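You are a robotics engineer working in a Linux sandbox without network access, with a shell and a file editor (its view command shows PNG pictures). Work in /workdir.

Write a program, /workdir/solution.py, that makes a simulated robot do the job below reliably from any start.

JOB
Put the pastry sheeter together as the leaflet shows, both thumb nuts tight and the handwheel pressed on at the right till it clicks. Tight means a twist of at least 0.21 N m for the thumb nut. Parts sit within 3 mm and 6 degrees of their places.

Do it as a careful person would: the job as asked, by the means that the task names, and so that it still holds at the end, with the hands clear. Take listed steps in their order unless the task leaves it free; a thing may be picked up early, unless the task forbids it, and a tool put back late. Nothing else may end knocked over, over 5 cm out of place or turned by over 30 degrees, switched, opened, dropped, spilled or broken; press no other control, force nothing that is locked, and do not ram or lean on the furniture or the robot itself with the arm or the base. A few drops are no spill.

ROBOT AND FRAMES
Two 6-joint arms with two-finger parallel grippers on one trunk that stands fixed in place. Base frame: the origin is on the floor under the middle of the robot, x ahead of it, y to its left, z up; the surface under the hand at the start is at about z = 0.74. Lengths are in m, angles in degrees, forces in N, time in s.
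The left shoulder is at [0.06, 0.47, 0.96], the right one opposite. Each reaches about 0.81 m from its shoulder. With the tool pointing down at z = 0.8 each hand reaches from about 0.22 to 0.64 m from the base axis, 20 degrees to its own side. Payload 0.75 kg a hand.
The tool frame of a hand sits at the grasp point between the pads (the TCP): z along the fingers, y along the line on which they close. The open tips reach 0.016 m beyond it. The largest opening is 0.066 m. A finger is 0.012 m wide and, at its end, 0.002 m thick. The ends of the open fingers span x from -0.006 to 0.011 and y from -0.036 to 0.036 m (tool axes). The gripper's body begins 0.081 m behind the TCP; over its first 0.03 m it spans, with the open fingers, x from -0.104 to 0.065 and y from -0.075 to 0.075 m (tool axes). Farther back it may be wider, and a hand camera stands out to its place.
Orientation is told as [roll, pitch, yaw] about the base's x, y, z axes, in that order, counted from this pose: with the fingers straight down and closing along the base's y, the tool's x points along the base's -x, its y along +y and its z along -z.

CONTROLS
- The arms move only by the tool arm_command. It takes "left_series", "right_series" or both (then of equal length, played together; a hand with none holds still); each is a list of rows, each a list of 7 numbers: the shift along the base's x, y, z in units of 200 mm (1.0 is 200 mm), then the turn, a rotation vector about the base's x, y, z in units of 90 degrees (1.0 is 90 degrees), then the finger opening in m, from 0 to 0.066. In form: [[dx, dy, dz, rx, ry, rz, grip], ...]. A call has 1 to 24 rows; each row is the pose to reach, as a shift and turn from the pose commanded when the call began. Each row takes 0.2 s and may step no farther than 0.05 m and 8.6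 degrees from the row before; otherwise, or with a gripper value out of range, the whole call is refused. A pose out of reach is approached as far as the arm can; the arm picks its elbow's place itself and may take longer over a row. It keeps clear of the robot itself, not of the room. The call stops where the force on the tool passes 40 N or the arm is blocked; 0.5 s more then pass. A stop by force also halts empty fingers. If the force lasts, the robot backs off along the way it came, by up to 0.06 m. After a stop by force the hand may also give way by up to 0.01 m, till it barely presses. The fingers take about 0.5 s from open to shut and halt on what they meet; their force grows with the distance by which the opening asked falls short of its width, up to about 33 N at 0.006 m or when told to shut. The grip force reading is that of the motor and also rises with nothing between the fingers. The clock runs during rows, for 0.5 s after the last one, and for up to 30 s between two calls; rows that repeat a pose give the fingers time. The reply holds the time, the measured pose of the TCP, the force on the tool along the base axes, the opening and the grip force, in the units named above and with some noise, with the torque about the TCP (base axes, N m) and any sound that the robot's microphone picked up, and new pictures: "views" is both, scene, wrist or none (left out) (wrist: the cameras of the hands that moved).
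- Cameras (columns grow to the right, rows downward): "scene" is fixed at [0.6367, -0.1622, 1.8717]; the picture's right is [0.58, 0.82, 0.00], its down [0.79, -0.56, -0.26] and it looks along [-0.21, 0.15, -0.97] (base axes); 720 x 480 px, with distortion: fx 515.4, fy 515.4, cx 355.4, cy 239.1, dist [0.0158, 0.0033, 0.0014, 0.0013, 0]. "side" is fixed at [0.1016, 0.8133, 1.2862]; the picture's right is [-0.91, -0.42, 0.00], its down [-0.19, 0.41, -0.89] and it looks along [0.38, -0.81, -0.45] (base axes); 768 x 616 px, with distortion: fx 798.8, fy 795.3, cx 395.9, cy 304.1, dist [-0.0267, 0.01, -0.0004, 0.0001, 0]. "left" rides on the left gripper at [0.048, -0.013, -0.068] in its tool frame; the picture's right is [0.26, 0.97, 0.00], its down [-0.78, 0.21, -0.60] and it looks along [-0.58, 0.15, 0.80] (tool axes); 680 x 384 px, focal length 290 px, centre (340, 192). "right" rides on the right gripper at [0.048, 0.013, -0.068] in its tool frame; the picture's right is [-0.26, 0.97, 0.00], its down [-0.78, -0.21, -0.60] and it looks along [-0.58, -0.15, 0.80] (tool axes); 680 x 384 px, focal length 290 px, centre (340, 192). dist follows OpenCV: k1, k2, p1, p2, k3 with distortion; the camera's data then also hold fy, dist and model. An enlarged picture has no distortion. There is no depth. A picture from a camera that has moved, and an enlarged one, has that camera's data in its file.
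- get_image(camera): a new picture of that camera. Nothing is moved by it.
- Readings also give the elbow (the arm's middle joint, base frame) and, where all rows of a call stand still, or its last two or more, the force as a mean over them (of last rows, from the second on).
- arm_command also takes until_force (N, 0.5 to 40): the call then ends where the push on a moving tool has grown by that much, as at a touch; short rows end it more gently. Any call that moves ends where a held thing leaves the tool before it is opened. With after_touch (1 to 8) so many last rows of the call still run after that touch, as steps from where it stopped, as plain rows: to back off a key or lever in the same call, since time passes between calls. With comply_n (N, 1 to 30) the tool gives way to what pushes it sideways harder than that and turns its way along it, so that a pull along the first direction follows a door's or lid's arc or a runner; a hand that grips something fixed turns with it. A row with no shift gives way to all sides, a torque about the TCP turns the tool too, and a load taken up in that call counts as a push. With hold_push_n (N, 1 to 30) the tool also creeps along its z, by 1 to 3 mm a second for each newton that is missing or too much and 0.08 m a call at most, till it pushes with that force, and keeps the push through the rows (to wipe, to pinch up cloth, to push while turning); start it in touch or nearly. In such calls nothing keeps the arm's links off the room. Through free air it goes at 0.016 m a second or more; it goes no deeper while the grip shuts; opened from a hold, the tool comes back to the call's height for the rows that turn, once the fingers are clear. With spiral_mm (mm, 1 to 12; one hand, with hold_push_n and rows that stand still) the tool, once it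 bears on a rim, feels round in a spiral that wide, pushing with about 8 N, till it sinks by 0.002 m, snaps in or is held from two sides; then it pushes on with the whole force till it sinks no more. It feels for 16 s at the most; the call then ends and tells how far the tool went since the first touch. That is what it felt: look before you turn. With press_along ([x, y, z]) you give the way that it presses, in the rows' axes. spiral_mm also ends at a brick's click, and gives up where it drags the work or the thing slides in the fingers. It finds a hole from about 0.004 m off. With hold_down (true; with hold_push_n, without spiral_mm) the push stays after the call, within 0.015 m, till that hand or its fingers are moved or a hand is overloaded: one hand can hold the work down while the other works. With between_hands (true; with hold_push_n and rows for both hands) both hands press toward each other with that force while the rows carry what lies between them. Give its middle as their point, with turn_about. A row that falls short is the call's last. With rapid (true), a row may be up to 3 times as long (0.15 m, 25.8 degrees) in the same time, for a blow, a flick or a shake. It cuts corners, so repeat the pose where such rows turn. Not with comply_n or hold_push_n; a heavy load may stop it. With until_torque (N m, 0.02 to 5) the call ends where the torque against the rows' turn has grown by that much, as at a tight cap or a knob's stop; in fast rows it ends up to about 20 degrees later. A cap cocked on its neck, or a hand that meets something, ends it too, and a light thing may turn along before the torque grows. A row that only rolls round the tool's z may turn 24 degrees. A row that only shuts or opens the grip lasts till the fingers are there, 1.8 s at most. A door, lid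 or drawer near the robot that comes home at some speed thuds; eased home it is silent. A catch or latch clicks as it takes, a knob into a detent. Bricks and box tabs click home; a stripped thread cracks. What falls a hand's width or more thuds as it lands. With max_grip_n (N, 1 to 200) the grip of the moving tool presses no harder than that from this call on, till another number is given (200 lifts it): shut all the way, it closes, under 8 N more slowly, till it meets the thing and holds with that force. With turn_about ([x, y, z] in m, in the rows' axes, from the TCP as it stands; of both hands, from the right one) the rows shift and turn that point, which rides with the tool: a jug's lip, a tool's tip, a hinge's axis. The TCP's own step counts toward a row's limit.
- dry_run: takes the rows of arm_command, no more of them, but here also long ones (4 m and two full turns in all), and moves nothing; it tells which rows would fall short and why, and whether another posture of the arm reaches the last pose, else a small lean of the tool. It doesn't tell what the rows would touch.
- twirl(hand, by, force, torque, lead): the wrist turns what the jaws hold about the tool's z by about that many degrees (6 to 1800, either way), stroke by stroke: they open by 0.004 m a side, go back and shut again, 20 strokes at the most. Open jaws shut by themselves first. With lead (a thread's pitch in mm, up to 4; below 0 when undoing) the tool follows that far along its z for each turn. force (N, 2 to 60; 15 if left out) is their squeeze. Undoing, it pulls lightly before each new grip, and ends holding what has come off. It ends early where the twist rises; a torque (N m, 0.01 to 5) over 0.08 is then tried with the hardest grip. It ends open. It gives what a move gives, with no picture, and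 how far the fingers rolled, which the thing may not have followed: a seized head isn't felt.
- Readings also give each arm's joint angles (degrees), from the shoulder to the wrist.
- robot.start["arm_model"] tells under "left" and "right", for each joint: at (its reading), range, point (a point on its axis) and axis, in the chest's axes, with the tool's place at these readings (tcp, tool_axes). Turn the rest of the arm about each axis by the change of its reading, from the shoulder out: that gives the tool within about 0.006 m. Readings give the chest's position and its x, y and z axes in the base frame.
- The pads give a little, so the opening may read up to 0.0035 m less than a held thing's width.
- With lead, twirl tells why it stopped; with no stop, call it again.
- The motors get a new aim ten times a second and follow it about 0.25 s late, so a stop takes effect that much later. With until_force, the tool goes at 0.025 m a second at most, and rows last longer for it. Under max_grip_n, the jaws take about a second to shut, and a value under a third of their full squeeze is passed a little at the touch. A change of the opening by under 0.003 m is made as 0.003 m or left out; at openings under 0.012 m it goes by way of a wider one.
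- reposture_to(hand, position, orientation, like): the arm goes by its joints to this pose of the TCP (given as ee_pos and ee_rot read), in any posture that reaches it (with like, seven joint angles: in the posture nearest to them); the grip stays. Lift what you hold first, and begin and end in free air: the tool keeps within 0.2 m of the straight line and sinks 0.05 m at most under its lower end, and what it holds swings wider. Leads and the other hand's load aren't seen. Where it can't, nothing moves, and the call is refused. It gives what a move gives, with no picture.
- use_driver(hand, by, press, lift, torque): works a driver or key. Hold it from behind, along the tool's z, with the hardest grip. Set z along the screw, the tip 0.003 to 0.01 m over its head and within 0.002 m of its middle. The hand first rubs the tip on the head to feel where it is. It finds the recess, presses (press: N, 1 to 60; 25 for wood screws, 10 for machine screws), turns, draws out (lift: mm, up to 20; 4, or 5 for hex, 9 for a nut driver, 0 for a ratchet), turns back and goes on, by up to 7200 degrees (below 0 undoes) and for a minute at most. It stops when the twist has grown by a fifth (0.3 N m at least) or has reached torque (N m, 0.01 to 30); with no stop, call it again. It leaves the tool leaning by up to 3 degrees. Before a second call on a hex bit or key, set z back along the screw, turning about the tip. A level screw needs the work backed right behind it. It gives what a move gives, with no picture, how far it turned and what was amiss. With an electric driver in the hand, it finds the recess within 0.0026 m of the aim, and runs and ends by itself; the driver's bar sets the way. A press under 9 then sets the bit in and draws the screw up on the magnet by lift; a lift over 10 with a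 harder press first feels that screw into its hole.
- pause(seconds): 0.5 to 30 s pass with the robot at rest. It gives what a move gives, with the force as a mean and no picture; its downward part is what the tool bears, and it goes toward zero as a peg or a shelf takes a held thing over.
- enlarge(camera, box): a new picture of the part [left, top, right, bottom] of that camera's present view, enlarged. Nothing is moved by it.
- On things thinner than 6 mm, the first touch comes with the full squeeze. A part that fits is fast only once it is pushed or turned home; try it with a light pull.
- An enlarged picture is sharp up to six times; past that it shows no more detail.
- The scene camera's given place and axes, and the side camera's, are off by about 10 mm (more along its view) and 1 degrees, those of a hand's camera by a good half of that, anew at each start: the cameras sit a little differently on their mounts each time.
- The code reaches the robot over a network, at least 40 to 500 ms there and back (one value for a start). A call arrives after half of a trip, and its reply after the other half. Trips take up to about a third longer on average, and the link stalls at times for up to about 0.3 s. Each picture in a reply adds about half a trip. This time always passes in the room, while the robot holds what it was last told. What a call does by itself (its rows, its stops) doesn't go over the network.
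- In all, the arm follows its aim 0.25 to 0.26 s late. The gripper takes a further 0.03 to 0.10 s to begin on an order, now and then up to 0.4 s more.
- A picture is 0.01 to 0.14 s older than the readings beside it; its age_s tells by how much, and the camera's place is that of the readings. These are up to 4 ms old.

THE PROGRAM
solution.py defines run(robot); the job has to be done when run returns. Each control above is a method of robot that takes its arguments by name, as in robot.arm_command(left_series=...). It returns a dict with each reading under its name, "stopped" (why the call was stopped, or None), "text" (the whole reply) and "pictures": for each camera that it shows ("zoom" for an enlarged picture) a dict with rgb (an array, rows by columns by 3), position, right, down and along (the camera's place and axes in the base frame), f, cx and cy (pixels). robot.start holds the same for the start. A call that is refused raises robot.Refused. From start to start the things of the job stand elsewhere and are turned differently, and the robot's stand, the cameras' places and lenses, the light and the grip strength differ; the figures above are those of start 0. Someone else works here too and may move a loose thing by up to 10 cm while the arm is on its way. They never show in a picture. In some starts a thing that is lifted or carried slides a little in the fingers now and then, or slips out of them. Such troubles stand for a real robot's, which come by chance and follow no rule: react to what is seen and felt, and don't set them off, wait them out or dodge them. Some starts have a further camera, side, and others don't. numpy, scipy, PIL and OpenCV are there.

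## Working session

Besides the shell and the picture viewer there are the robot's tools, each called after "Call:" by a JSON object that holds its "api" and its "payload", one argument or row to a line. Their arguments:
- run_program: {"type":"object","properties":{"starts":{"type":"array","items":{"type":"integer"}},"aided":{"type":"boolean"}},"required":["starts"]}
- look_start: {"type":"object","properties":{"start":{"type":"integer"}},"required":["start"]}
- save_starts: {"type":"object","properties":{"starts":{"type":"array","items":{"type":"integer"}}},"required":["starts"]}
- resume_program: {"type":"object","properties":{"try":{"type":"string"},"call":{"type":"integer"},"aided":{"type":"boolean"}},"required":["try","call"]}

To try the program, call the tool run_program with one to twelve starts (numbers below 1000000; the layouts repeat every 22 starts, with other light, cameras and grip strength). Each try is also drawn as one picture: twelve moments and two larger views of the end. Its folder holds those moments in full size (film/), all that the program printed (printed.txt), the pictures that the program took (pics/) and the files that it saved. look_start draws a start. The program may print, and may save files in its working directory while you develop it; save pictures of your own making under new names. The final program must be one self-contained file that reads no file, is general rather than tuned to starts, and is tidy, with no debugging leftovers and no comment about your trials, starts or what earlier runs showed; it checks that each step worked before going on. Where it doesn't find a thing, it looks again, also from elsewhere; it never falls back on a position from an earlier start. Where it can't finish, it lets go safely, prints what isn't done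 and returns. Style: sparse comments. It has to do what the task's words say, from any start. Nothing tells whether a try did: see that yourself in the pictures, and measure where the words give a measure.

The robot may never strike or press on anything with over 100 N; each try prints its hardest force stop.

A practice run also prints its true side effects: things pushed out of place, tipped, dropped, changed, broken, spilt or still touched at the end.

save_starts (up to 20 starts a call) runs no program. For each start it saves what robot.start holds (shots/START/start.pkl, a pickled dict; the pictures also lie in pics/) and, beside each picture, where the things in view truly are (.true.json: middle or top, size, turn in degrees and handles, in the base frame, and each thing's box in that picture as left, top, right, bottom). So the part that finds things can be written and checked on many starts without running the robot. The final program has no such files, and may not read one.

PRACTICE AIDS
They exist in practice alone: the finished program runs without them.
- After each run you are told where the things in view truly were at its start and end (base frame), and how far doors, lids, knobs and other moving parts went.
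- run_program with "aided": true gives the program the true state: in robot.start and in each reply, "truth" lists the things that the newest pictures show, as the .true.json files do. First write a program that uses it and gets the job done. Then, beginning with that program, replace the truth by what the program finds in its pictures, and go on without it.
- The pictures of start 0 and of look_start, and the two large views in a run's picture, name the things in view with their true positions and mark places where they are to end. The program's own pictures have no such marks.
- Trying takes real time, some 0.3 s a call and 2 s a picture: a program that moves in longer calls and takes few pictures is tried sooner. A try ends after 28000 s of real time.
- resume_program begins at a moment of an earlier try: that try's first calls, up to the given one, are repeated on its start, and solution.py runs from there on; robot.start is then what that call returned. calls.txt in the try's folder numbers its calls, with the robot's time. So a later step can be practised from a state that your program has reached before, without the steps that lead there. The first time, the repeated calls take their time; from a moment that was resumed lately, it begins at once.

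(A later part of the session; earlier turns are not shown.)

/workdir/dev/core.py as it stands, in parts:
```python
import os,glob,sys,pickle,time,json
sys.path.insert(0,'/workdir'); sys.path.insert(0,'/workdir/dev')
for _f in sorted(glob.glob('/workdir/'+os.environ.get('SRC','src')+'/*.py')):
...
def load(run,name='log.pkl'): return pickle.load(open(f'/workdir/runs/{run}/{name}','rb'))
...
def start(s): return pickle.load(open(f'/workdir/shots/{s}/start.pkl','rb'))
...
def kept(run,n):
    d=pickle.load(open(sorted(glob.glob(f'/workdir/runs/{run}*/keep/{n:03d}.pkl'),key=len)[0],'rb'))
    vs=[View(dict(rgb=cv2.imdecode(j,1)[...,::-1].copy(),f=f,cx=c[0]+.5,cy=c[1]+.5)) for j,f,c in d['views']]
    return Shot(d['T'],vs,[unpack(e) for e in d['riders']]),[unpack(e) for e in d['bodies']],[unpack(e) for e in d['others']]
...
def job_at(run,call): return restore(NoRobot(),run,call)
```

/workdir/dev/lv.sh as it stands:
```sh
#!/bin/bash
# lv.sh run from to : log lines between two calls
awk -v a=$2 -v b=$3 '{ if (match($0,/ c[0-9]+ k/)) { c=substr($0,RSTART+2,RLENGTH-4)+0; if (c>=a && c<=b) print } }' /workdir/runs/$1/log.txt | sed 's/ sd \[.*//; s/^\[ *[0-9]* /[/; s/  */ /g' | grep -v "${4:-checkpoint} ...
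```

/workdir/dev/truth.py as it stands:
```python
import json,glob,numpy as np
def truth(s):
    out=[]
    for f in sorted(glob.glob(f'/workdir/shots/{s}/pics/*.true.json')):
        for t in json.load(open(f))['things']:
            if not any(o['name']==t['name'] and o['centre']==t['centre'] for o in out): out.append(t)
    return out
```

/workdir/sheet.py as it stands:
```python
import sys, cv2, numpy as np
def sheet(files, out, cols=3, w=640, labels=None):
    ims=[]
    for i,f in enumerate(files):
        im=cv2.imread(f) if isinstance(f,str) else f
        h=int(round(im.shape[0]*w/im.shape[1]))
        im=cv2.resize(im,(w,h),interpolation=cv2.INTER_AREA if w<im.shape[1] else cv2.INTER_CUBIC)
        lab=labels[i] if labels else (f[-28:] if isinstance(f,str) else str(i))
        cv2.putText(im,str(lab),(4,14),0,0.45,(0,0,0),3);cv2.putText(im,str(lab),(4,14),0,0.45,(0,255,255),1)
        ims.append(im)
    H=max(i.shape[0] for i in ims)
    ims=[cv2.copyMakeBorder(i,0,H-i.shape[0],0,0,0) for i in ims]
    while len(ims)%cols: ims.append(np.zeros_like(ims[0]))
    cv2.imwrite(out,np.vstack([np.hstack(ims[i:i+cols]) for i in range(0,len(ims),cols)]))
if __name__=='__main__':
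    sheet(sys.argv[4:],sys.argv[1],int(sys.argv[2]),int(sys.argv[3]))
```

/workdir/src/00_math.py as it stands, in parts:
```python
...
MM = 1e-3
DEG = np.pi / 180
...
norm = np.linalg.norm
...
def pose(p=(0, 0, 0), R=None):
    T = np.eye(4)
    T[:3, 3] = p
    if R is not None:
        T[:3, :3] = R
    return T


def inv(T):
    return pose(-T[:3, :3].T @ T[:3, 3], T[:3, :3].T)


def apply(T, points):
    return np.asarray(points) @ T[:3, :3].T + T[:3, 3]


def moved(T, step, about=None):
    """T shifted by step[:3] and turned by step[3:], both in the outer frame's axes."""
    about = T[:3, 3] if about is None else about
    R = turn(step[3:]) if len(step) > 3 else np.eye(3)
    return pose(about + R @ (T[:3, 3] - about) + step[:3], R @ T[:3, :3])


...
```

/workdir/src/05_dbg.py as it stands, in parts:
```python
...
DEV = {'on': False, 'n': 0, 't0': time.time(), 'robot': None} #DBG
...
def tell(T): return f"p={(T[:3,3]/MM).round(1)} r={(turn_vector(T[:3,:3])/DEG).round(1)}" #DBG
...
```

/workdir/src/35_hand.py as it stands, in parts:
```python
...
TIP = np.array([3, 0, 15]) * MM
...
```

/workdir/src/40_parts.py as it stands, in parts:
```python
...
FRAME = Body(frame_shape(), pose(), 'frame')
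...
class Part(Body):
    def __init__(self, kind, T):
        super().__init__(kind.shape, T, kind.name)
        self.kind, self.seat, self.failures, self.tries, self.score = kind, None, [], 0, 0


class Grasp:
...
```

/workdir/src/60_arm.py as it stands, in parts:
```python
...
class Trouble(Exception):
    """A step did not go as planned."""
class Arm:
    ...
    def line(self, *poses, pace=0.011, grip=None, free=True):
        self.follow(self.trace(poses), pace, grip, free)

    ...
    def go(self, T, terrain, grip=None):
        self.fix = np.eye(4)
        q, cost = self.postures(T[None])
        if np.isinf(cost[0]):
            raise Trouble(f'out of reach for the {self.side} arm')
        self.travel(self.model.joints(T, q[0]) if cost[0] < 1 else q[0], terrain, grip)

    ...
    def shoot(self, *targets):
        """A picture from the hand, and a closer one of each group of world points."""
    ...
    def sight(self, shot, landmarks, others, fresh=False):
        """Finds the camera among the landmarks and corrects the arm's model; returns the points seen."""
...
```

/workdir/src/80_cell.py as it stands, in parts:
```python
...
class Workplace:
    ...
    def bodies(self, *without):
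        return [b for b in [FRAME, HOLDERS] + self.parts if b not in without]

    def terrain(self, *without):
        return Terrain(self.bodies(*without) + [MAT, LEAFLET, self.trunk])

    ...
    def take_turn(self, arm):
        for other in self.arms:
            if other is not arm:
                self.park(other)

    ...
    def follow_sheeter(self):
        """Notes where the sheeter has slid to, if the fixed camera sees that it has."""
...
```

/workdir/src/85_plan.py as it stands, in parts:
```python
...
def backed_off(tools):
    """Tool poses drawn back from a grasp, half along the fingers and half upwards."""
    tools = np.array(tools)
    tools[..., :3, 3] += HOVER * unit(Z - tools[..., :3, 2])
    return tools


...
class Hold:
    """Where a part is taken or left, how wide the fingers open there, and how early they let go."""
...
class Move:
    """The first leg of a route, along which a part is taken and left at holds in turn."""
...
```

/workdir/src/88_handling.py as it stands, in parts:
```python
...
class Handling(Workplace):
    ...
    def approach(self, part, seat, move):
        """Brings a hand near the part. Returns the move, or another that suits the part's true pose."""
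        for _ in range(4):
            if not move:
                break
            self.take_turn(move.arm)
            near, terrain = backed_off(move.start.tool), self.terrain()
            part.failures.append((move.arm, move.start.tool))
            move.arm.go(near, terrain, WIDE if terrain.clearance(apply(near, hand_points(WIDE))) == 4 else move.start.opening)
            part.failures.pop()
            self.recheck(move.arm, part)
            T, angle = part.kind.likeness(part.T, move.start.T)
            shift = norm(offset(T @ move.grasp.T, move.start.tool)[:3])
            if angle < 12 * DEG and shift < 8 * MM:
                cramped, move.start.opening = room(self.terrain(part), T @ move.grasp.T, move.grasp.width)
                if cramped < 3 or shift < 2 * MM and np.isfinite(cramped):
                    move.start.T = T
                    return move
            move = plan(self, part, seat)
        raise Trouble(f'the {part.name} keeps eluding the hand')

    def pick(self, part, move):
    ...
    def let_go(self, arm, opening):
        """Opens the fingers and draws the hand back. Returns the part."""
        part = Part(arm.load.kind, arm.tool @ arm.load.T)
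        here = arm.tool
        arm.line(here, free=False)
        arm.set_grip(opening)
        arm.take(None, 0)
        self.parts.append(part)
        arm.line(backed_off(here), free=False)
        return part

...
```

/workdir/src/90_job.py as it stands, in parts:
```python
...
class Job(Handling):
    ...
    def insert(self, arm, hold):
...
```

```bash
cd /workdir; cat > dev/e1.py <<'E'
import sys; sys.path.insert(0,'/workdir/dev'); from ed import sub
sub('40','self.kind, self.seat, self.failures, self.tries, self.score = kind, None, [], 0, 0','self.kind, self.seat, self.parting, self.failures, self.tries, self.score = kind, None, None, [], 0, 0')
sub('88','''        here = arm.tool
        arm.line(here, free=False)
''','''        here = arm.tool
        part.parting = Move(arm, Grasp(inv(arm.load.T), arm.width, 0), [Hold(part.T, here, opening, 0, None)] * 2, 0)
        arm.line(here, free=False)
''')
sub('88','''        if not move:
            raise Trouble(f'no grasp takes the {part.name} to its place')
        return self.pick(part, self.approach(part, seat, move))
''','''        return self.pick(part, self.approach(part, seat, move) if move else self.go_back(part))

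    def go_back(self, part):
        """Brings the hand back to where it let the part go. Returns the move that grips it there."""
        move, part.parting = part.parting, None
        shift = move and apply(part.T @ move.grasp.T, TIP) - apply(move.start.tool, TIP)
        if not move or norm(shift) > 8 * MM:
            raise Trouble(f'no grasp takes the {part.name} to its place')
        T = moved(move.start.tool, np.r_[shift[:2], max(shift[2], 0)])
        move.start.T, move.grasp.T = part.T, inv(part.T) @ T
        self.take_turn(move.arm)
        move.arm.go(backed_off(T), self.terrain(), move.start.opening)
        move.arm.sight(move.arm.shoot(), [FRAME], self.bodies())
        return move
''')
E
python3 dev/e1.py; cd dev; cat > t1.py <<'E'
from core import *
DEV['echo']=True
# follow_sheeter on stored witness / overview shots
for run,ck,n in (('031_start46',105,45),('031_start40',None,117)):
    ck=ck or sorted(int(p.split('_')[-1][:-4]) for p in glob.glob(f'/workdir/runs/{run}/ck_*'))[10]
    job=job_at(run,ck); sh,_,o=kept(run,n); job.witness=lambda b: sh; job.bodies=lambda *a:o
    for d in ([0,0,0],[2,-1,1.5],[40,-50,8]):
        FRAME.T=pose(); job.scene=moved(pose(),np.r_[d[0]*MM,d[1]*MM,0,0,0,d[2]*DEG])@kept(run,n)[0].T; sh.T=job.scene
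        t=time.time(); job.follow_sheeter(); print(d,tell(FRAME.T),round(time.time()-t,1))
    FRAME.T=pose()
E
python3 t1.py; paste -d'\n' plan_base.txt plan_new.txt | cut -c1-230
```

```text
 sheeter 0.78 -> 0.79 n 765 [-0.01 -0.06 -0.   -0.    0.   -0.03]
[0, 0, 0] p=[0. 0. 0.] r=[0. 0. 0.] 0.6
 sheeter 0.18 -> 0.79 n 765 [ 1.99 -1.06 -0.   -0.    0.    1.47]
[2, -1, 1.5] p=[ 2.  -1.1  0. ] r=[0.  0.  1.5] 0.4
 sheeter 0.02 -> 0.69 n 753 [ 40.14 -49.99   0.    -0.     0.     8.02]
[40, -50, 8] p=[ 40.1 -50.    0. ] r=[0. 0. 8.] 1.0
 sheeter 0.62 -> 0.64 n 528 [-0.09 -0.1   0.   -0.   -0.   -0.09]
[0, 0, 0] p=[0. 0. 0.] r=[0. 0. 0.] 0.2
 sheeter 0.33 -> 0.64 n 528 [ 1.91 -1.1   0.   -0.   -0.    1.4 ]
[2, -1, 1.5] p=[ 1.9 -1.1  0. ] r=[0.  0.  1.4] 0.1
 sheeter 0.03 -> 0.32 n 376 [ -6.5  -55.97  -0.     0.     0.     7.02]
[40, -50, 8] p=[0. 0. 0.] r=[0. 0. 0.] 0.3
0 R5/31w3k7 L3/45 LR10/30 L11/47 L2/30 LR9/15 L4/47 L1/30 LR9/15 R6/21w2k6 R2/0w2k0 L3/45 L6/60 R2/50s11 R1/20s11 R4/60r2pr20 40s
0 R5/31w3k7 L3/45 LR10/15 L11/47 L2/30 LR9/15 L4/47 L1/30 LR9/15 R8/12w2k6 R2/0w2k0 L3/45 L6/60 R2/50s11 R1/20s11 R4/60r2pr20 44s
1 RL18/33w3k14 LL13/45 LR11/45 L10/47 L2/45 LR10/45 L3/33 L1/30 RR9/45 RL26/41w2k12 R4/30w2k0 L3/45 L4/60 R5/60s11 RR11/60s10 R4/60r2pr20 48s
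1 RL18/33w3k14 LL13/45 LR11/45 L10/47 L2/45 LR10/45 L3/33 L1/30 RR9/45 RL26/41w2k12 R4/30w2k0 L3/45 L4/60 R5/60s11 RR11/60s10 R4/60r2pr20 49s
2 R6/31w3k7 L2/45 LR10/30 L17/47 L2/30 R3/45 L4/41 L2/30 LR9/30 R11/23w2k12 R3/10w2k0 L4/45 L6/60 R2/50s11 R1/30s11 R4/60r2pr20 36s
2 R6/31w3k7 L2/45 LR11/15 LR23/33 L2/30 R3/45 L4/41 L2/30 LR9/30 R11/23w2k12 R3/10w2k0 L4/45 L6/60 R2/50s11 R1/30s11 R4/60r2pr20 50s
3 R2/7w45k7 R4/45 LR10/30 [top [-161.  130.]->[-165.  355.]]LR14/21 L3/60 R2/15 LR11/21 L2/60 LR8/0 R3/10w2k0 R2/0w2k0 R2/0 LR9/30 R1/30s11 R0/10s11 R5/60r2pr15 57s
3 R2/7w45k7 R4/45 LR10/15 [top [-161.  130.]->[-165.  355.]]LR14/21 L3/60 R2/15 LR11/21 L2/60 LR8/0 R3/10w2k0 R2/0w2k0 R2/0 LR9/30 R1/30s11 R0/10s11 R5/60r2pr15 66s
4 R1/7w45k7 LR11/45 LR10/30 LR11/15 LR9/15 R1/15 LR9/15 R1/15 R0/0 R3/10w2k0 R2/0w2k0 R2/0 R4/45 R1/20s11 R1/20s11 R11/45r5pr10 74s
4 R1/7w45k7 LR11/45 LR10/15 LR11/15 LR9/15 R1/15 LR9/15 R1/15 R0/0 R3/10w2k0 R2/0w2k0 R2/0 R4/45 R1/20s11 R1/20s11 R11/45r5pr10 56s
5 R5/20w3k14 L3/45 LR10/30 L7/47 L2/30 LR9/15 L1/33 L1/30 LR8/30 R8/21w2k6 R3/40w2k0 L4/30 L1/45 R1/40s11 R1/20s11 R5/60r2pr20 65s
5 R5/20w3k14 L3/45 LR10/15 L7/47 L2/30 LR9/15 L1/33 L1/30 LR8/30 R11/23w2k12 R3/40w2k0 L4/30 L1/45 R1/40s11 R1/20s11 R5/60r2pr20 51s
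6 R4/17w3k7 LL11/0 LR10/30 L6/47 L1/15 R4/45 L1/33 L1/15 R1/15 R6/20w2k0 R3/10w2k0 R3/0 L1/30 R1/40s11 R1/20s11 R5/60r2pr15 59s
6 R4/17w3k7 LL12/30 LR10/15 L6/47 L1/15 R4/45 L1/33 L1/15 R1/15 R9/20w2k0 R3/10w2k0 R3/0 L1/30 R1/40s11 R1/20s11 R5/60r2pr15 51s
7 R2/7w45k7 L3/45 R2/30 L11/47 L4/60 LR8/0 L2/41 L2/30 R2/15 R4/10w2k0 R3/0w2k0 R2/0 L1/45 R1/30s11 R1/30s11 R5/60r2pr15 57s
7 R2/7w45k7 L3/45 R3/30 L11/47 L4/60 LR8/0 L2/41 L2/30 R2/15 R4/10w2k0 R3/0w2k0 R2/0 L1/45 R1/30s11 R1/30s11 R5/60r2pr15 54s
8 R7/33w3k14 LL19/45 R4/45 L15/47 L2/30 LR9/30 L4/41 L1/30 R1/30 R18/23w2k12 R3/10w2k0 L4/45 L5/60 R2/50s11 R1/30s11 R4/60r2pr20 37s
8 R7/33w3k14 [low [-175.  178.]->[-130.    5.]]LL13/45 R4/15 L15/47 L2/30 LR9/30 L4/41 L1/30 R1/30 R18/23w2k12 R3/10w2k0 L4/45 L5/60 R2/50s11 R1/30s11 R4/60r2pr20 57s
```

Call:
{"api": "run_program", "payload": {
  "starts": [66,71,73,76,78,79,85,80,68,82]
}}

```text
start 66: the program ran to its end; ended at 1612 s after 845 calls; force stops 0; side effects: none; picture: runs/032_start66/film.png
truly, at the start (base frame, m): flour pan middle [0.354, -0.331, 0.763], turned -101.0 degrees; lower bearing middle [0.407, 0.236, 0.768], turned -177.0 degrees; lower bearing middle [0.351, 0.204, 0.768], turned -1.0 degrees; gap block middle [0.431, 0.154, 0.775], turned 113.0 degrees; gap block middle [0.521, 0.404, 0.775], turned -32.0 degrees; top block middle [0.498, 0.126, 0.768], turned -110.0 degrees; top block middle [0.426, 0.355, 0.768], turned 93.0 degrees; steel roller middle [0.563, 0.251, 0.777], turned -11.0 degrees; wooden roller middle [0.643, 0.243, 0.777], turned -11.0 degrees; dough table middle [0.439, -0.317, 0.766], turned -101.0 degrees; dough table middle [0.487, -0.439, 0.766], turned -102.0 degrees; finger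 guard middle [0.331, 0.011, 0.777], turned -101.0 degrees; bridge plate middle [0.482, 0.276, 0.777], turned -101.0 degrees; thumb nut middle [0.282, -0.286, 0.764], turned -101.0 degrees; thumb nut middle [0.354, -0.45, 0.749], turned 172.0 degrees; handwheel middle [0.314, -0.188, 0.793], turned -11.0 degrees
truly, at the end (base frame, m): flour pan middle [0.497, -0.025, 0.778], turned 79.0 degrees; lower bearing middle [0.515, 0.061, 0.808], turned -101.0 degrees; lower bearing middle [0.481, -0.106, 0.808], turned 79.0 degrees; gap block middle [0.481, -0.107, 0.842], turned -102.0 degrees; gap block middle [0.515, 0.061, 0.842], turned 79.0 degrees; top block middle [0.481, -0.107, 0.876], turned -101.0 degrees; top block middle [0.515, 0.06, 0.876], turned -101.0 degrees; steel roller middle [0.497, -0.03, 0.815], turned -11.0 degrees; wooden roller middle [0.499, -0.023, 0.856], turned -12.0 degrees; dough table middle [0.559, -0.035, 0.832], turned 79.0 degrees; dough table middle [0.438, -0.012, 0.832], turned 79.0 degrees; finger guard middle [0.462, -0.017, 0.871], turned -101.0 degrees; bridge plate middle [0.499, -0.024, 0.904], turned -101.0 degrees; thumb nut middle [0.494, 0.064, 0.905], turned 137.0 degrees; thumb nut middle [0.502, -0.111, 0.905], turned -86.0 degrees; handwheel middle [0.474, -0.143, 0.815], turned -11.0 degrees
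The left thumb nut holds 0.41 N m.
The right thumb nut holds 0.48 N m.
The handwheel has clicked.
The sheeter is put together.

start 71: the program ran to its end; ended at 1552 s after 822 calls; force stops 0; side effects: none; picture: runs/032_start71/film.png
truly, at the start (base frame, m): flour pan middle [0.437, -0.337, 0.763], turned -83.0 degrees; lower bearing middle [0.306, 0.211, 0.768], turned 102.0 degrees; lower bearing middle [0.328, 0.431, 0.76], turned 171.0 degrees; gap block middle [0.239, 0.205, 0.775], turned 119.0 degrees; gap block middle [0.226, 0.296, 0.775], turned -142.0 degrees; top block middle [0.305, 0.154, 0.768], turned 62.0 degrees; top block middle [0.287, 0.36, 0.768], turned -77.0 degrees; steel roller middle [0.446, 0.281, 0.777], turned 7.0 degrees; wooden roller middle [0.525, 0.3, 0.777], turned 7.0 degrees; dough table middle [0.512, -0.297, 0.766], turned -83.0 degrees; dough table middle [0.663, -0.318, 0.765], turned -148.0 degrees; finger guard middle [0.305, -0.021, 0.777], turned -83.0 degrees; bridge plate middle [0.362, 0.279, 0.777], turned -83.0 degrees; thumb nut middle [0.354, -0.318, 0.764], turned -83.0 degrees; thumb nut middle [0.356, -0.44, 0.764], turned -87.0 degrees; handwheel middle [0.353, -0.215, 0.793], turned 7.0 degrees
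truly, at the end (base frame, m): flour pan middle [0.473, 0.003, 0.778], turned -83.0 degrees; lower bearing middle [0.485, -0.084, 0.808], turned 98.0 degrees; lower bearing middle [0.463, 0.085, 0.808], turned 97.0 degrees; gap block middle [0.485, -0.084, 0.842], turned -83.0 degrees; gap block middle [0.463, 0.085, 0.842], turned 97.0 degrees; top block middle [0.484, -0.084, 0.876], turned -83.0 degrees; top block middle [0.462, 0.085, 0.876], turned 98.0 degrees; steel roller middle [0.475, -0.006, 0.815], turned 7.0 degrees; wooden roller middle [0.474, 0.001, 0.856], turned 7.0 degrees; dough table middle [0.535, 0.009, 0.832], turned 98.0 degrees; dough table middle [0.412, -0.007, 0.832], turned -82.0 degrees; finger guard middle [0.437, -0.004, 0.871], turned -83.0 degrees; bridge plate middle [0.474, 0.0, 0.904], turned 98.0 degrees; thumb nut middle [0.442, 0.082, 0.905], turned -153.0 degrees; thumb nut middle [0.505, -0.081, 0.905], turned 49.0 degrees; handwheel middle [0.489, -0.121, 0.815], turned 7.0 degrees
The left thumb nut holds 0.55 N m.
The right thumb nut holds 0.42 N m.
The handwheel has clicked.
The sheeter is put together.

start 73: the program ran to its end; ended at 448 s after 209 calls; force stops 0; side effects: sh lower is still touched; sh frame is still touched; picture: runs/032_start73/film.png
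truly, at the start (base frame, m): flour pan middle [0.375, -0.377, 0.763], turned -88.0 degrees; lower bearing middle [0.339, 0.1, 0.768], turned -59.0 degrees; lower bearing middle [0.287, 0.327, 0.768], turned 3.0 degrees; gap block middle [0.373, 0.437, 0.757], turned -149.0 degrees; gap block middle [0.228, 0.211, 0.775], turned -24.0 degrees; top block middle [0.264, 0.079, 0.768], turned -94.0 degrees; top block middle [0.444, 0.089, 0.768], turned 128.0 degrees; steel roller middle [0.445, 0.237, 0.777], turned 2.0 degrees; wooden roller middle [0.525, 0.248, 0.777], turned 2.0 degrees; dough table middle [0.46, -0.366, 0.766], turned 93.0 degrees; dough table middle [0.607, -0.397, 0.765], turned -151.0 degrees; finger guard middle [0.275, -0.05, 0.777], turned -88.0 degrees; bridge plate middle [0.361, 0.242, 0.777], turned -88.0 degrees; thumb nut middle [0.252, -0.339, 0.764], turned 165.0 degrees; thumb nut middle [0.275, -0.414, 0.764], turned 38.0 degrees; handwheel middle [0.303, -0.248, 0.793], turned 2.0 degrees
truly, at the end (base frame, m): flour pan middle [0.435, 0.0, 0.778], turned 113.0 degrees; lower bearing middle [0.468, -0.078, 0.808], turned -67.0 degrees; lower bearing middle [0.402, 0.079, 0.808], turned -67.0 degrees; gap block middle [0.373, 0.437, 0.757], turned -149.0 degrees; gap block middle [0.228, 0.211, 0.775], turned -24.0 degrees; top block middle [0.264, 0.079, 0.768], turned -94.0 degrees; top block middle [0.427, 0.117, 0.768], turned 113.0 degrees; steel roller middle [0.406, 0.041, 0.877], turned 92.0 degrees; wooden roller middle [0.525, 0.248, 0.777], turned 2.0 degrees; dough table middle [0.46, -0.366, 0.766], turned 93.0 degrees; dough table middle [0.607, -0.397, 0.765], turned -151.0 degrees; finger guard middle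 [0.275, -0.05, 0.777], turned -88.0 degrees; bridge plate middle [0.361, 0.242, 0.777], turned -88.0 degrees; thumb nut middle [0.252, -0.339, 0.764], turned 165.0 degrees; thumb nut middle [0.275, -0.414, 0.764], turned 38.0 degrees; handwheel middle [0.303, -0.248, 0.793], turned 2.0 degrees
Giving up: the left arm was stopped: stopped in row 24 (left hand): the arm was blocked; the commanded pose is now the measured one.
While standing back: the left arm was stopped: stopped in row 24 (left hand): the arm was blocked; the commanded pose is now the measured one.
While standing back: the left arm was stopped: stopped in row 3 (left hand): the arm was blocked; the commanded pose is now the measured one.
While standing back: the left arm was stopped: stopped in row 24 (left hand): the arm was blocked (hand on something outside); the commanded pose is now the measured one.
While standing back: the left arm cannot go straight there.
Not done: steel roller, left gap block, right gap block, wooden roller, left top block, right top block, back dough table, front dough table, finger guard, bridge plate, left thumb nut, right thumb nut, handwheel.

start 76: the program ran to its end; ended at 1526 s after 796 calls; force stops 0; side effects: none; picture: runs/032_start76/film.png
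truly, at the start (base frame, m): flour pan middle [0.424, -0.282, 0.763], turned -84.0 degrees; lower bearing middle [0.375, 0.199, 0.768], turned 153.0 degrees; lower bearing middle [0.234, 0.44, 0.768], turned 50.0 degrees; gap block middle [0.3, 0.489, 0.76], turned 0.0 degrees; gap block middle [0.305, 0.286, 0.775], turned -81.0 degrees; top block middle [0.324, 0.163, 0.768], turned -21.0 degrees; top block middle [0.232, 0.385, 0.768], turned -37.0 degrees; steel roller middle [0.453, 0.335, 0.777], turned 6.0 degrees; wooden roller middle [0.532, 0.352, 0.777], turned 6.0 degrees; dough table middle [0.501, -0.244, 0.766], turned -84.0 degrees; dough table middle [0.637, -0.267, 0.766], turned -26.0 degrees; finger guard middle [0.302, 0.038, 0.777], turned -84.0 degrees; bridge plate middle [0.368, 0.336, 0.777], turned -84.0 degrees; thumb nut middle [0.307, -0.227, 0.764], turned 65.0 degrees; thumb nut middle [0.309, -0.324, 0.764], turned 144.0 degrees; handwheel middle [0.343, -0.158, 0.793], turned 6.0 degrees
truly, at the end (base frame, m): flour pan middle [0.471, 0.055, 0.778], turned 96.0 degrees; lower bearing middle [0.48, -0.03, 0.808], turned -84.0 degrees; lower bearing middle [0.463, 0.139, 0.808], turned 96.0 degrees; gap block middle [0.463, 0.139, 0.842], turned 96.0 degrees; gap block middle [0.48, -0.031, 0.842], turned 95.0 degrees; top block middle [0.479, -0.03, 0.876], turned -84.0 degrees; top block middle [0.463, 0.139, 0.876], turned 96.0 degrees; steel roller middle [0.471, 0.047, 0.815], turned 6.0 degrees; wooden roller middle [0.472, 0.054, 0.856], turned 6.0 degrees; dough table middle [0.533, 0.06, 0.832], turned 96.0 degrees; dough table middle [0.41, 0.049, 0.832], turned -84.0 degrees; finger guard middle [0.436, 0.051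, 0.871], turned -84.0 degrees; bridge plate middle [0.472, 0.054, 0.904], turned 95.0 degrees; thumb nut middle [0.442, 0.137, 0.905], turned -55.0 degrees; thumb nut middle [0.5, -0.028, 0.905], turned 50.0 degrees; handwheel middle [0.483, -0.067, 0.815], turned 6.0 degrees
The left thumb nut holds 0.43 N m.
The right thumb nut holds 0.47 N m.
The handwheel has clicked.
The sheeter is put together.

start 78: the program ran to its end; ended at 1677 s after 809 calls; force stops 0; side effects: none; picture: runs/032_start78/film.png
truly, at the start (base frame, m): flour pan middle [0.436, -0.481, 0.763], turned -81.0 degrees; lower bearing middle [0.315, 0.26, 0.768], turned 67.0 degrees; lower bearing middle [0.243, 0.23, 0.768], turned -118.0 degrees; gap block middle [0.272, 0.156, 0.775], turned 128.0 degrees; gap block middle [0.265, 0.067, 0.775], turned -81.0 degrees; top block middle [0.25, 0.012, 0.768], turned 168.0 degrees; top block middle [0.25, -0.064, 0.768], turned -128.0 degrees; steel roller middle [0.425, 0.137, 0.777], turned 9.0 degrees; wooden roller middle [0.503, 0.158, 0.777], turned 9.0 degrees; dough table middle [0.51, -0.438, 0.766], turned -81.0 degrees; dough table middle [0.666, -0.464, 0.76], turned -102.0 degrees; finger guard middle [0.294, -0.17, 0.777], turned -81.0 degrees; bridge plate middle [0.341, 0.132, 0.777], turned -81.0 degrees; thumb nut middle [0.362, -0.486, 0.764], turned -93.0 degrees; thumb nut middle [0.354, -0.565, 0.764], turned -51.0 degrees; handwheel middle [0.347, -0.362, 0.793], turned 9.0 degrees
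truly, at the end (base frame, m): flour pan middle [0.461, -0.144, 0.778], turned 99.0 degrees; lower bearing middle [0.475, -0.227, 0.808], turned -81.0 degrees; lower bearing middle [0.448, -0.058, 0.808], turned 99.0 degrees; gap block middle [0.447, -0.058, 0.842], turned 99.0 degrees; gap block middle [0.474, -0.227, 0.842], turned -81.0 degrees; top block middle [0.447, -0.059, 0.876], turned -81.0 degrees; top block middle [0.475, -0.227, 0.876], turned -81.0 degrees; steel roller middle [0.463, -0.149, 0.815], turned 9.0 degrees; wooden roller middle [0.46, -0.142, 0.856], turned 9.0 degrees; dough table middle [0.522, -0.132, 0.832], turned 99.0 degrees; dough table middle [0.399, -0.153, 0.832], turned -81.0 degrees; finger guard middle [0.425, -0.149, 0.871], turned -81.0 degrees; bridge plate middle [0.46, -0.142, 0.904], turned -81.0 degrees; thumb nut middle [0.427, -0.062, 0.905], turned 51.0 degrees; thumb nut middle [0.496, -0.223, 0.905], turned -108.0 degrees; handwheel middle [0.481, -0.263, 0.815], turned 9.0 degrees
The left thumb nut holds 0.62 N m.
The right thumb nut holds 0.47 N m.
The handwheel has clicked.
The sheeter is put together.

start 79: the program ran to its end; ended at 300 s after 180 calls; force stops 0; side effects: none; picture: runs/032_start79/film.png
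truly, at the start (base frame, m): flour pan middle [0.382, -0.3, 0.763], turned -89.0 degrees; lower bearing middle [0.367, 0.451, 0.768], turned 129.0 degrees; lower bearing middle [0.269, 0.4, 0.768], turned 123.0 degrees; gap block middle [0.388, 0.196, 0.775], turned -84.0 degrees; gap block middle [0.296, 0.267, 0.775], turned -89.0 degrees; top block middle [0.272, 0.229, 0.768], turned -74.0 degrees; top block middle [0.279, 0.177, 0.768], turned 101.0 degrees; steel roller middle [0.465, 0.313, 0.777], turned 1.0 degrees; wooden roller middle [0.545, 0.322, 0.777], turned 1.0 degrees; dough table middle [0.462, -0.269, 0.766], turned -89.0 degrees; dough table middle [0.552, -0.268, 0.766], turned -89.0 degrees; finger guard middle [0.289, 0.029, 0.777], turned -89.0 degrees; bridge plate middle [0.38, 0.32, 0.777], turned -89.0 degrees; thumb nut middle [0.263, -0.304, 0.764], turned -12.0 degrees; thumb nut middle [0.28, -0.418, 0.749], turned -13.0 degrees; handwheel middle [0.313, -0.169, 0.793], turned 1.0 degrees
truly, at the end (base frame, m): flour pan middle [0.458, 0.033, 0.778], turned -89.0 degrees; lower bearing middle [0.457, 0.117, 0.808], turned -89.0 degrees; lower bearing middle [0.291, 0.357, 0.768], turned 124.0 degrees; gap block middle [0.388, 0.196, 0.775], turned -84.0 degrees; gap block middle [0.296, 0.267, 0.775], turned -89.0 degrees; top block middle [0.272, 0.229, 0.768], turned -74.0 degrees; top block middle [0.279, 0.177, 0.768], turned 101.0 degrees; steel roller middle [0.465, 0.313, 0.777], turned 1.0 degrees; wooden roller middle [0.545, 0.322, 0.777], turned 1.0 degrees; dough table middle [0.462, -0.269, 0.766], turned -89.0 degrees; dough table middle [0.552, -0.268, 0.766], turned -89.0 degrees; finger guard middle [0.289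, 0.029, 0.777], turned -89.0 degrees; bridge plate middle [0.38, 0.32, 0.777], turned -89.0 degrees; thumb nut middle [0.263, -0.304, 0.764], turned -12.0 degrees; thumb nut middle [0.28, -0.418, 0.749], turned -13.0 degrees; handwheel middle [0.313, -0.169, 0.793], turned 1.0 degrees
Giving up: the left arm was stopped: stopped in row 7 (left hand): the held thing left the tool; the commanded pose is now the measured one.
While standing back: the lower bearing has slipped out.
Not done: right lower bearing, steel roller, left gap block, right gap block, wooden roller, left top block, right top block, back dough table, front dough table, finger guard, bridge plate, left thumb nut, right thumb nut, handwheel.

start 85: the program ran to its end; ended at 1758 s after 914 calls; force stops 0; side effects: none; picture: runs/032_start85/film.png
truly, at the start (base frame, m): flour pan middle [0.445, -0.429, 0.763], turned -71.0 degrees; lower bearing middle [0.355, 0.208, 0.768], turned 170.0 degrees; lower bearing middle [0.426, 0.331, 0.768], turned -25.0 degrees; gap block middle [0.5, 0.067, 0.775], turned 124.0 degrees; gap block middle [0.367, 0.056, 0.775], turned -126.0 degrees; top block middle [0.405, 0.106, 0.768], turned -160.0 degrees; top block middle [0.432, 0.04, 0.768], turned -121.0 degrees; steel roller middle [0.565, 0.201, 0.777], turned -2.0 degrees; wooden roller middle [0.646, 0.207, 0.777], turned -2.0 degrees; dough table middle [0.539, -0.38, 0.766], turned -92.0 degrees; dough table middle [0.629, -0.382, 0.766], turned -92.0 degrees; finger guard middle [0.378, -0.075, 0.777], turned -92.0 degrees; bridge plate middle [0.481, 0.212, 0.777], turned -92.0 degrees; thumb nut middle [0.346, -0.336, 0.764], turned -49.0 degrees; thumb nut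 middle [0.361, -0.479, 0.764], turned 153.0 degrees; handwheel middle [0.394, -0.274, 0.793], turned -2.0 degrees
truly, at the end (base frame, m): flour pan middle [0.549, -0.079, 0.778], turned -92.0 degrees; lower bearing middle [0.546, -0.165, 0.808], turned 88.0 degrees; lower bearing middle [0.551, 0.005, 0.808], turned -92.0 degrees; gap block middle [0.545, -0.165, 0.842], turned 88.0 degrees; gap block middle [0.55, 0.005, 0.842], turned 88.0 degrees; top block middle [0.545, -0.165, 0.876], turned -92.0 degrees; top block middle [0.55, 0.005, 0.876], turned 88.0 degrees; steel roller middle [0.548, -0.087, 0.815], turned 178.0 degrees; wooden roller middle [0.548, -0.08, 0.856], turned 178.0 degrees; dough table middle [0.61, -0.082, 0.832], turned 89.0 degrees; dough table middle [0.486, -0.077, 0.832], turned -92.0 degrees; finger guard middle [0.511, -0.078, 0.871], turned -92.0 degrees; bridge plate middle [0.547, -0.079, 0.904], turned -92.0 degrees; thumb nut middle [0.529, 0.006, 0.905], turned -169.0 degrees; thumb nut middle [0.566, -0.166, 0.905], turned -142.0 degrees; handwheel middle [0.545, -0.202, 0.815], turned -2.0 degrees
The left thumb nut holds 0.40 N m.
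The right thumb nut holds 0.52 N m.
The handwheel has clicked.
The sheeter is put together.

start 80: the program ran to its end; ended at 740 s after 387 calls; force stops 0; side effects: none; picture: runs/032_start80/film.png
truly, at the start (base frame, m): flour pan middle [0.316, -0.557, 0.763], turned 72.0 degrees; lower bearing middle [0.396, 0.2, 0.768], turned 135.0 degrees; lower bearing middle [0.467, -0.04, 0.768], turned 142.0 degrees; gap block middle [0.424, -0.022, 0.775], turned 75.0 degrees; gap block middle [0.586, 0.197, 0.775], turned 86.0 degrees; top block middle [0.365, 0.078, 0.768], turned 88.0 degrees; top block middle [0.469, 0.268, 0.757], turned 173.0 degrees; steel roller middle [0.567, 0.061, 0.777], turned -14.0 degrees; wooden roller middle [0.647, 0.051, 0.777], turned -14.0 degrees; dough table middle [0.462, -0.432, 0.766], turned -111.0 degrees; dough table middle [0.512, -0.603, 0.766], turned 80.0 degrees; finger guard middle [0.327, -0.17, 0.777], turned -104.0 degrees; bridge plate middle [0.487, 0.089, 0.777], turned -104.0 degrees; thumb nut middle [0.256, -0.52, 0.764], turned 16.0 degrees; thumb nut middle [0.186, -0.63, 0.749], turned -134.0 degrees; handwheel middle [0.302, -0.369, 0.793], turned -13.0 degrees
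truly, at the end (base frame, m): flour pan middle [0.493, -0.209, 0.778], turned 76.0 degrees; lower bearing middle [0.512, -0.127, 0.808], turned 76.0 degrees; lower bearing middle [0.473, -0.292, 0.808], turned 76.0 degrees; gap block middle [0.424, -0.022, 0.775], turned 75.0 degrees; gap block middle [0.586, 0.197, 0.775], turned 86.0 degrees; top block middle [0.365, 0.078, 0.768], turned 88.0 degrees; top block middle [0.469, 0.268, 0.757], turned 173.0 degrees; steel roller middle [0.379, -0.543, 0.774], turned 16.0 degrees; wooden roller middle [0.647, 0.051, 0.777], turned -14.0 degrees; dough table middle [0.462, -0.432, 0.766], turned -111.0 degrees; dough table middle [0.512, -0.603, 0.766], turned 80.0 degrees; finger guard middle [0.327, -0.17, 0.777], turned -104.0 degrees; bridge plate middle [0.487, 0.089, 0.777], turned -104.0 degrees; thumb nut middle [0.256, -0.52, 0.764], turned 16.0 degrees; thumb nut middle [0.186, -0.63, 0.749], turned -134.0 degrees; handwheel middle [0.302, -0.369, 0.793], turned -14.0 degrees
Giving up: the steel roller sticks on the way in.
While standing back: the right arm was stopped: stopped in row 6 (right hand): the arm was blocked; the commanded pose is now the measured one.
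Not done: steel roller, left gap block, right gap block, wooden roller, left top block, right top block, back dough table, front dough table, finger guard, bridge plate, left thumb nut, right thumb nut, handwheel.

start 68: the program ran to its end; ended at 248 s after 119 calls; force stops 0; side effects: none; picture: runs/032_start68/film.png
truly, at the start (base frame, m): flour pan middle [0.439, -0.445, 0.763], turned 84.0 degrees; lower bearing middle [0.395, 0.395, 0.768], turned -2.0 degrees; lower bearing middle [0.49, 0.423, 0.753], turned -12.0 degrees; gap block middle [0.36, 0.244, 0.775], turned 97.0 degrees; gap block middle [0.326, 0.173, 0.775], turned 170.0 degrees; top block middle [0.333, 0.307, 0.768], turned -14.0 degrees; top block middle [0.348, 0.098, 0.768], turned 53.0 degrees; steel roller middle [0.543, 0.253, 0.777], turned -2.0 degrees; wooden roller middle [0.623, 0.258, 0.777], turned -2.0 degrees; dough table middle [0.52, -0.37, 0.766], turned 89.0 degrees; dough table middle [0.637, -0.41, 0.76], turned -88.0 degrees; finger guard middle [0.352, -0.021, 0.777], turned -92.0 degrees; bridge plate middle [0.459, 0.265, 0.777], turned -92.0 degrees; thumb nut middle [0.304, -0.327, 0.764], turned -116.0 degrees; thumb nut middle [0.301, -0.466, 0.749], turned 131.0 degrees; handwheel middle [0.366, -0.22, 0.793], turned -2.0 degrees
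truly, at the end (base frame, m): flour pan middle [0.439, -0.445, 0.763], turned 84.0 degrees; lower bearing middle [0.395, 0.395, 0.768], turned -2.0 degrees; lower bearing middle [0.49, 0.423, 0.753], turned -12.0 degrees; gap block middle [0.36, 0.244, 0.775], turned 97.0 degrees; gap block middle [0.326, 0.173, 0.775], turned 170.0 degrees; top block middle [0.333, 0.307, 0.768], turned -14.0 degrees; top block middle [0.348, 0.098, 0.768], turned 53.0 degrees; steel roller middle [0.543, 0.253, 0.777], turned -2.0 degrees; wooden roller middle [0.623, 0.258, 0.777], turned -2.0 degrees; dough table middle [0.52, -0.37, 0.766], turned 89.0 degrees; dough table middle [0.637, -0.41, 0.76], turned -88.0 degrees; finger guard middle [0.352, -0.021, 0.777], turned -92.0 degrees; bridge plate middle [0.459, 0.265, 0.777], turned -92.0 degrees; thumb nut middle [0.304, -0.327, 0.764], turned -116.0 degrees; thumb nut middle [0.301, -0.466, 0.749], turned 131.0 degrees; handwheel middle [0.366, -0.22, 0.793], turned -2.0 degrees
Giving up: no grasp takes the flour pan to its place.
Not done: flour pan, left lower bearing, right lower bearing, steel roller, left gap block, right gap block, wooden roller, left top block, right top block, back dough table, front dough table, finger guard, bridge plate, left thumb nut, right thumb nut, handwheel.

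start 82: the program ran to its end; ended at 1682 s after 749 calls; force stops 0; side effects: none; picture: runs/032_start82/film.png
truly, at the start (base frame, m): flour pan middle [0.398, -0.283, 0.763], turned -81.0 degrees; lower bearing middle [0.262, 0.452, 0.768], turned -40.0 degrees; lower bearing middle [0.208, 0.454, 0.768], turned -160.0 degrees; gap block middle [0.304, 0.19, 0.775], turned 152.0 degrees; gap block middle [0.218, 0.08, 0.775], turned -86.0 degrees; top block middle [0.243, 0.338, 0.768], turned 146.0 degrees; top block middle [0.368, 0.182, 0.768], turned -12.0 degrees; steel roller middle [0.394, 0.334, 0.777], turned 9.0 degrees; wooden roller middle [0.471, 0.355, 0.777], turned 9.0 degrees; dough table middle [0.473, -0.242, 0.766], turned -81.0 degrees; dough table middle [0.573, -0.265, 0.766], turned -70.0 degrees; finger guard middle [0.259, 0.029, 0.777], turned -81.0 degrees; bridge plate middle [0.309, 0.33, 0.777], turned -81.0 degrees; thumb nut middle [0.319, -0.233, 0.764], turned 20.0 degrees; thumb nut middle [0.322, -0.322, 0.764], turned -78.0 degrees; handwheel middle [0.311, -0.164, 0.793], turned 9.0 degrees
truly, at the end (base frame, m): flour pan middle [0.427, 0.055, 0.778], turned 99.0 degrees; lower bearing middle [0.414, 0.139, 0.808], turned -81.0 degrees; lower bearing middle [0.44, -0.029, 0.808], turned -81.0 degrees; gap block middle [0.414, 0.139, 0.842], turned 99.0 degrees; gap block middle [0.44, -0.029, 0.842], turned -81.0 degrees; top block middle [0.414, 0.139, 0.876], turned -81.0 degrees; top block middle [0.44, -0.029, 0.876], turned 99.0 degrees; steel roller middle [0.428, 0.048, 0.815], turned 9.0 degrees; wooden roller middle [0.427, 0.056, 0.856], turned 9.0 degrees; dough table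 middle [0.489, 0.064, 0.832], turned 99.0 degrees; dough table middle [0.365, 0.046, 0.832], turned -81.0 degrees; finger guard middle [0.392, 0.049, 0.871], turned -81.0 degrees; bridge plate middle [0.427, 0.055, 0.904], turned 99.0 degrees; thumb nut middle [0.393, 0.136, 0.905], turned -52.0 degrees; thumb nut middle [0.461, -0.026, 0.905], turned -11.0 degrees; handwheel middle [0.445, -0.066, 0.815], turned 9.0 degrees
The left thumb nut holds 0.45 N m.
The right thumb nut holds 0.43 N m.
The handwheel has clicked.
The sheeter is put together.
```

```bash
cd /workdir; grep -n "== steel" runs/032_start73/log.txt | head -1; dev/lv.sh 032_start73 165 215 'checkpoint' 210 | tail -42
```

```text
108:[ 478 c166 k68] == steel roller
[c172 k70] at grasp [-0.23 0.51 0.57 0.19 0.1 0.08]
[c173 k70] shut 36.9 of 37.0 force 29.9 [0.07 0.41 0.16 0.29 0. 0.01]
[c175 k70] feel 0.75 n 194 slip 1 [ 2.44 0.47 -3.8 0.1 1.04 0.32] sway [0. 0. 0. 0. 0. 0.]
[c175 k71] == steel roller
[c176 k71] sheeter 0.79 -> 0.81 n 1893 [-0.11 -0.06 -0. -0. 0. 0.01]
[c176 k72] plan steel roller: left g98 w37 cost 10.7 via 0 [10.7] tilt [47] open 50 rel 3 
[c178 k72] adrift [ 0.01 0.98 -0.63 0.32 0.09 -0.41]
[c180 k72] sight left wrong 0.5 score 0.70 n 423 [ 1.08 0.28 0.4 0.21 0.16 -0.32]
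[c181 k73] feel 0.76 n 375 slip 1 [ 0.28 -0.07 0.21 -0.05 -0.12 -0.17] sway [-0.86 0.08 0.05 -0.18 0.01 0.05]
[c182 k75] above [ 0.14 0.96 27.82 0.2 0.15 0.29]
[c183 k75] sight left wrong 0.5 score 0.65 n 311 [ 0.7 1.13 -0.56 0.06 0.14 -0.42]
[c184 k76] feel 0.70 n 326 slip 1 [-0.33 0.09 0.24 0.01 -0.16 0. ] sway [-0.58 -0.22 0.37 -0.2 0. 0.2 ]
[c185 k78] peck [ 0.38 -1.68 20.26 -0.73 -0.05 -0.11]
[c187 k78] feel 0.71 n 326 slip 1 [ 0.21 -0.09 -0.07 -0.01 -0.06 0.03] sway [ 0.09 0.18 0.4 -0.06 -0. 0.07]
[c188 k80] down 0 [ 3.44 -1.69 18.02 -1.46 -0.78 0.67]
[c189 k80] down 5 [ 3.58 -1.79 17.91 -1.32 -1.11 0.63]
[c190 k80] down 12 [ 3.84 -2.21 17.57 -1.44 -1.7 0.66]
[c191 k80] down 20 [ 5.88 -4.57 15.43 -2.13 -2.07 0.49]
[c193 k80] TROUBLE the steel roller sticks on the way in
[c193 k80] == steel roller
[c194 k80] ! arm_command stopped in row 18 (left hand): the arm was blocked; the commanded pose is now the measured one []
[c194 k80] TROUBLE the left arm was stopped: stopped in row 18 (left hand): the arm was blocked; the commanded pose is now the measured one
[c194 k80] == steel roller
[c195 k80] sheeter 0.75 -> 0.77 n 1264 [ 0.03 -0.24 -0. -0. 0. 0. ]
[c195 k81] plan steel roller: left g98 w37 cost 14.3 via 1 [1.9, 3.4, 0.8] tilt [15] open 43 rel 0 p=[-125. 98. 19.] r=[0. 0. 0.]
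[c196 k81] ! arm_command stopped in row 24 (left hand): the arm was blocked; the commanded pose is now the measured one []
[c196 k81] TROUBLE the left arm was stopped: stopped in row 24 (left hand): the arm was blocked; the commanded pose is now the measured one
[c196 k81] == steel roller
[c197 k81] ! arm_command stopped in row 24 (left hand): the arm was blocked; the commanded pose is now the measured one []
[c197 k81] TROUBLE the left arm was stopped: stopped in row 24 (left hand): the arm was blocked; the commanded pose is now the measured one
[c197 k81] == steel roller
[c198 k81] sheeter 0.69 -> 0.71 n 1130 [ 0.06 -0.22 -0. -0. 0. -0.01]
[c198 k82] plan steel roller: left g98 w37 cost 14.3 via 1 [1.9, 3.4, 0.8] tilt [15] open 43 rel 0 p=[-125. 98. 19.] r=[0. 0. 0.]
[c199 k82] ! arm_command stopped in row 24 (left hand): the arm was blocked; the commanded pose is now the measured one []
[c199 k82] TROUBLE the left arm was stopped: stopped in row 24 (left hand): the arm was blocked; the commanded pose is now the measured one
[c199 k82] plan steel roller aside: left g98 w37 cost 7.7 via 1 [0.3, 0.3] tilt [15] open 50 rel 0 p=[-123. 166. 19.] r=[ -0. -0. -120.]
[c200 k82] ! arm_command stopped in row 24 (left hand): the arm was blocked; the commanded pose is now the measured one []
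[c202 k82] ! arm_command stopped in row 3 (left hand): the arm was blocked; the commanded pose is now the measured one []
[c205 k82] feel 0.76 n 372 slip 1 [ 2.58 -0.05 -2.65 -0.05 -4.73 -0.33] sway [-0.63 0.13 -0.1 -0.03 0. 0. ]
[c205 k84] plan steel roller aside: left g98 w37 cost 8.6 via 1 [1.2, 0.2] tilt [11] open 50 rel 0 p=[-140. 227. 19.] r=[ 0. 0. 180.]
[c209 k84] ! arm_command stopped in row 24 (left hand): the arm was blocked (hand on something outside); the commanded pose is now the measured one []
[c209 k84] END cpu 63 rss 248
```

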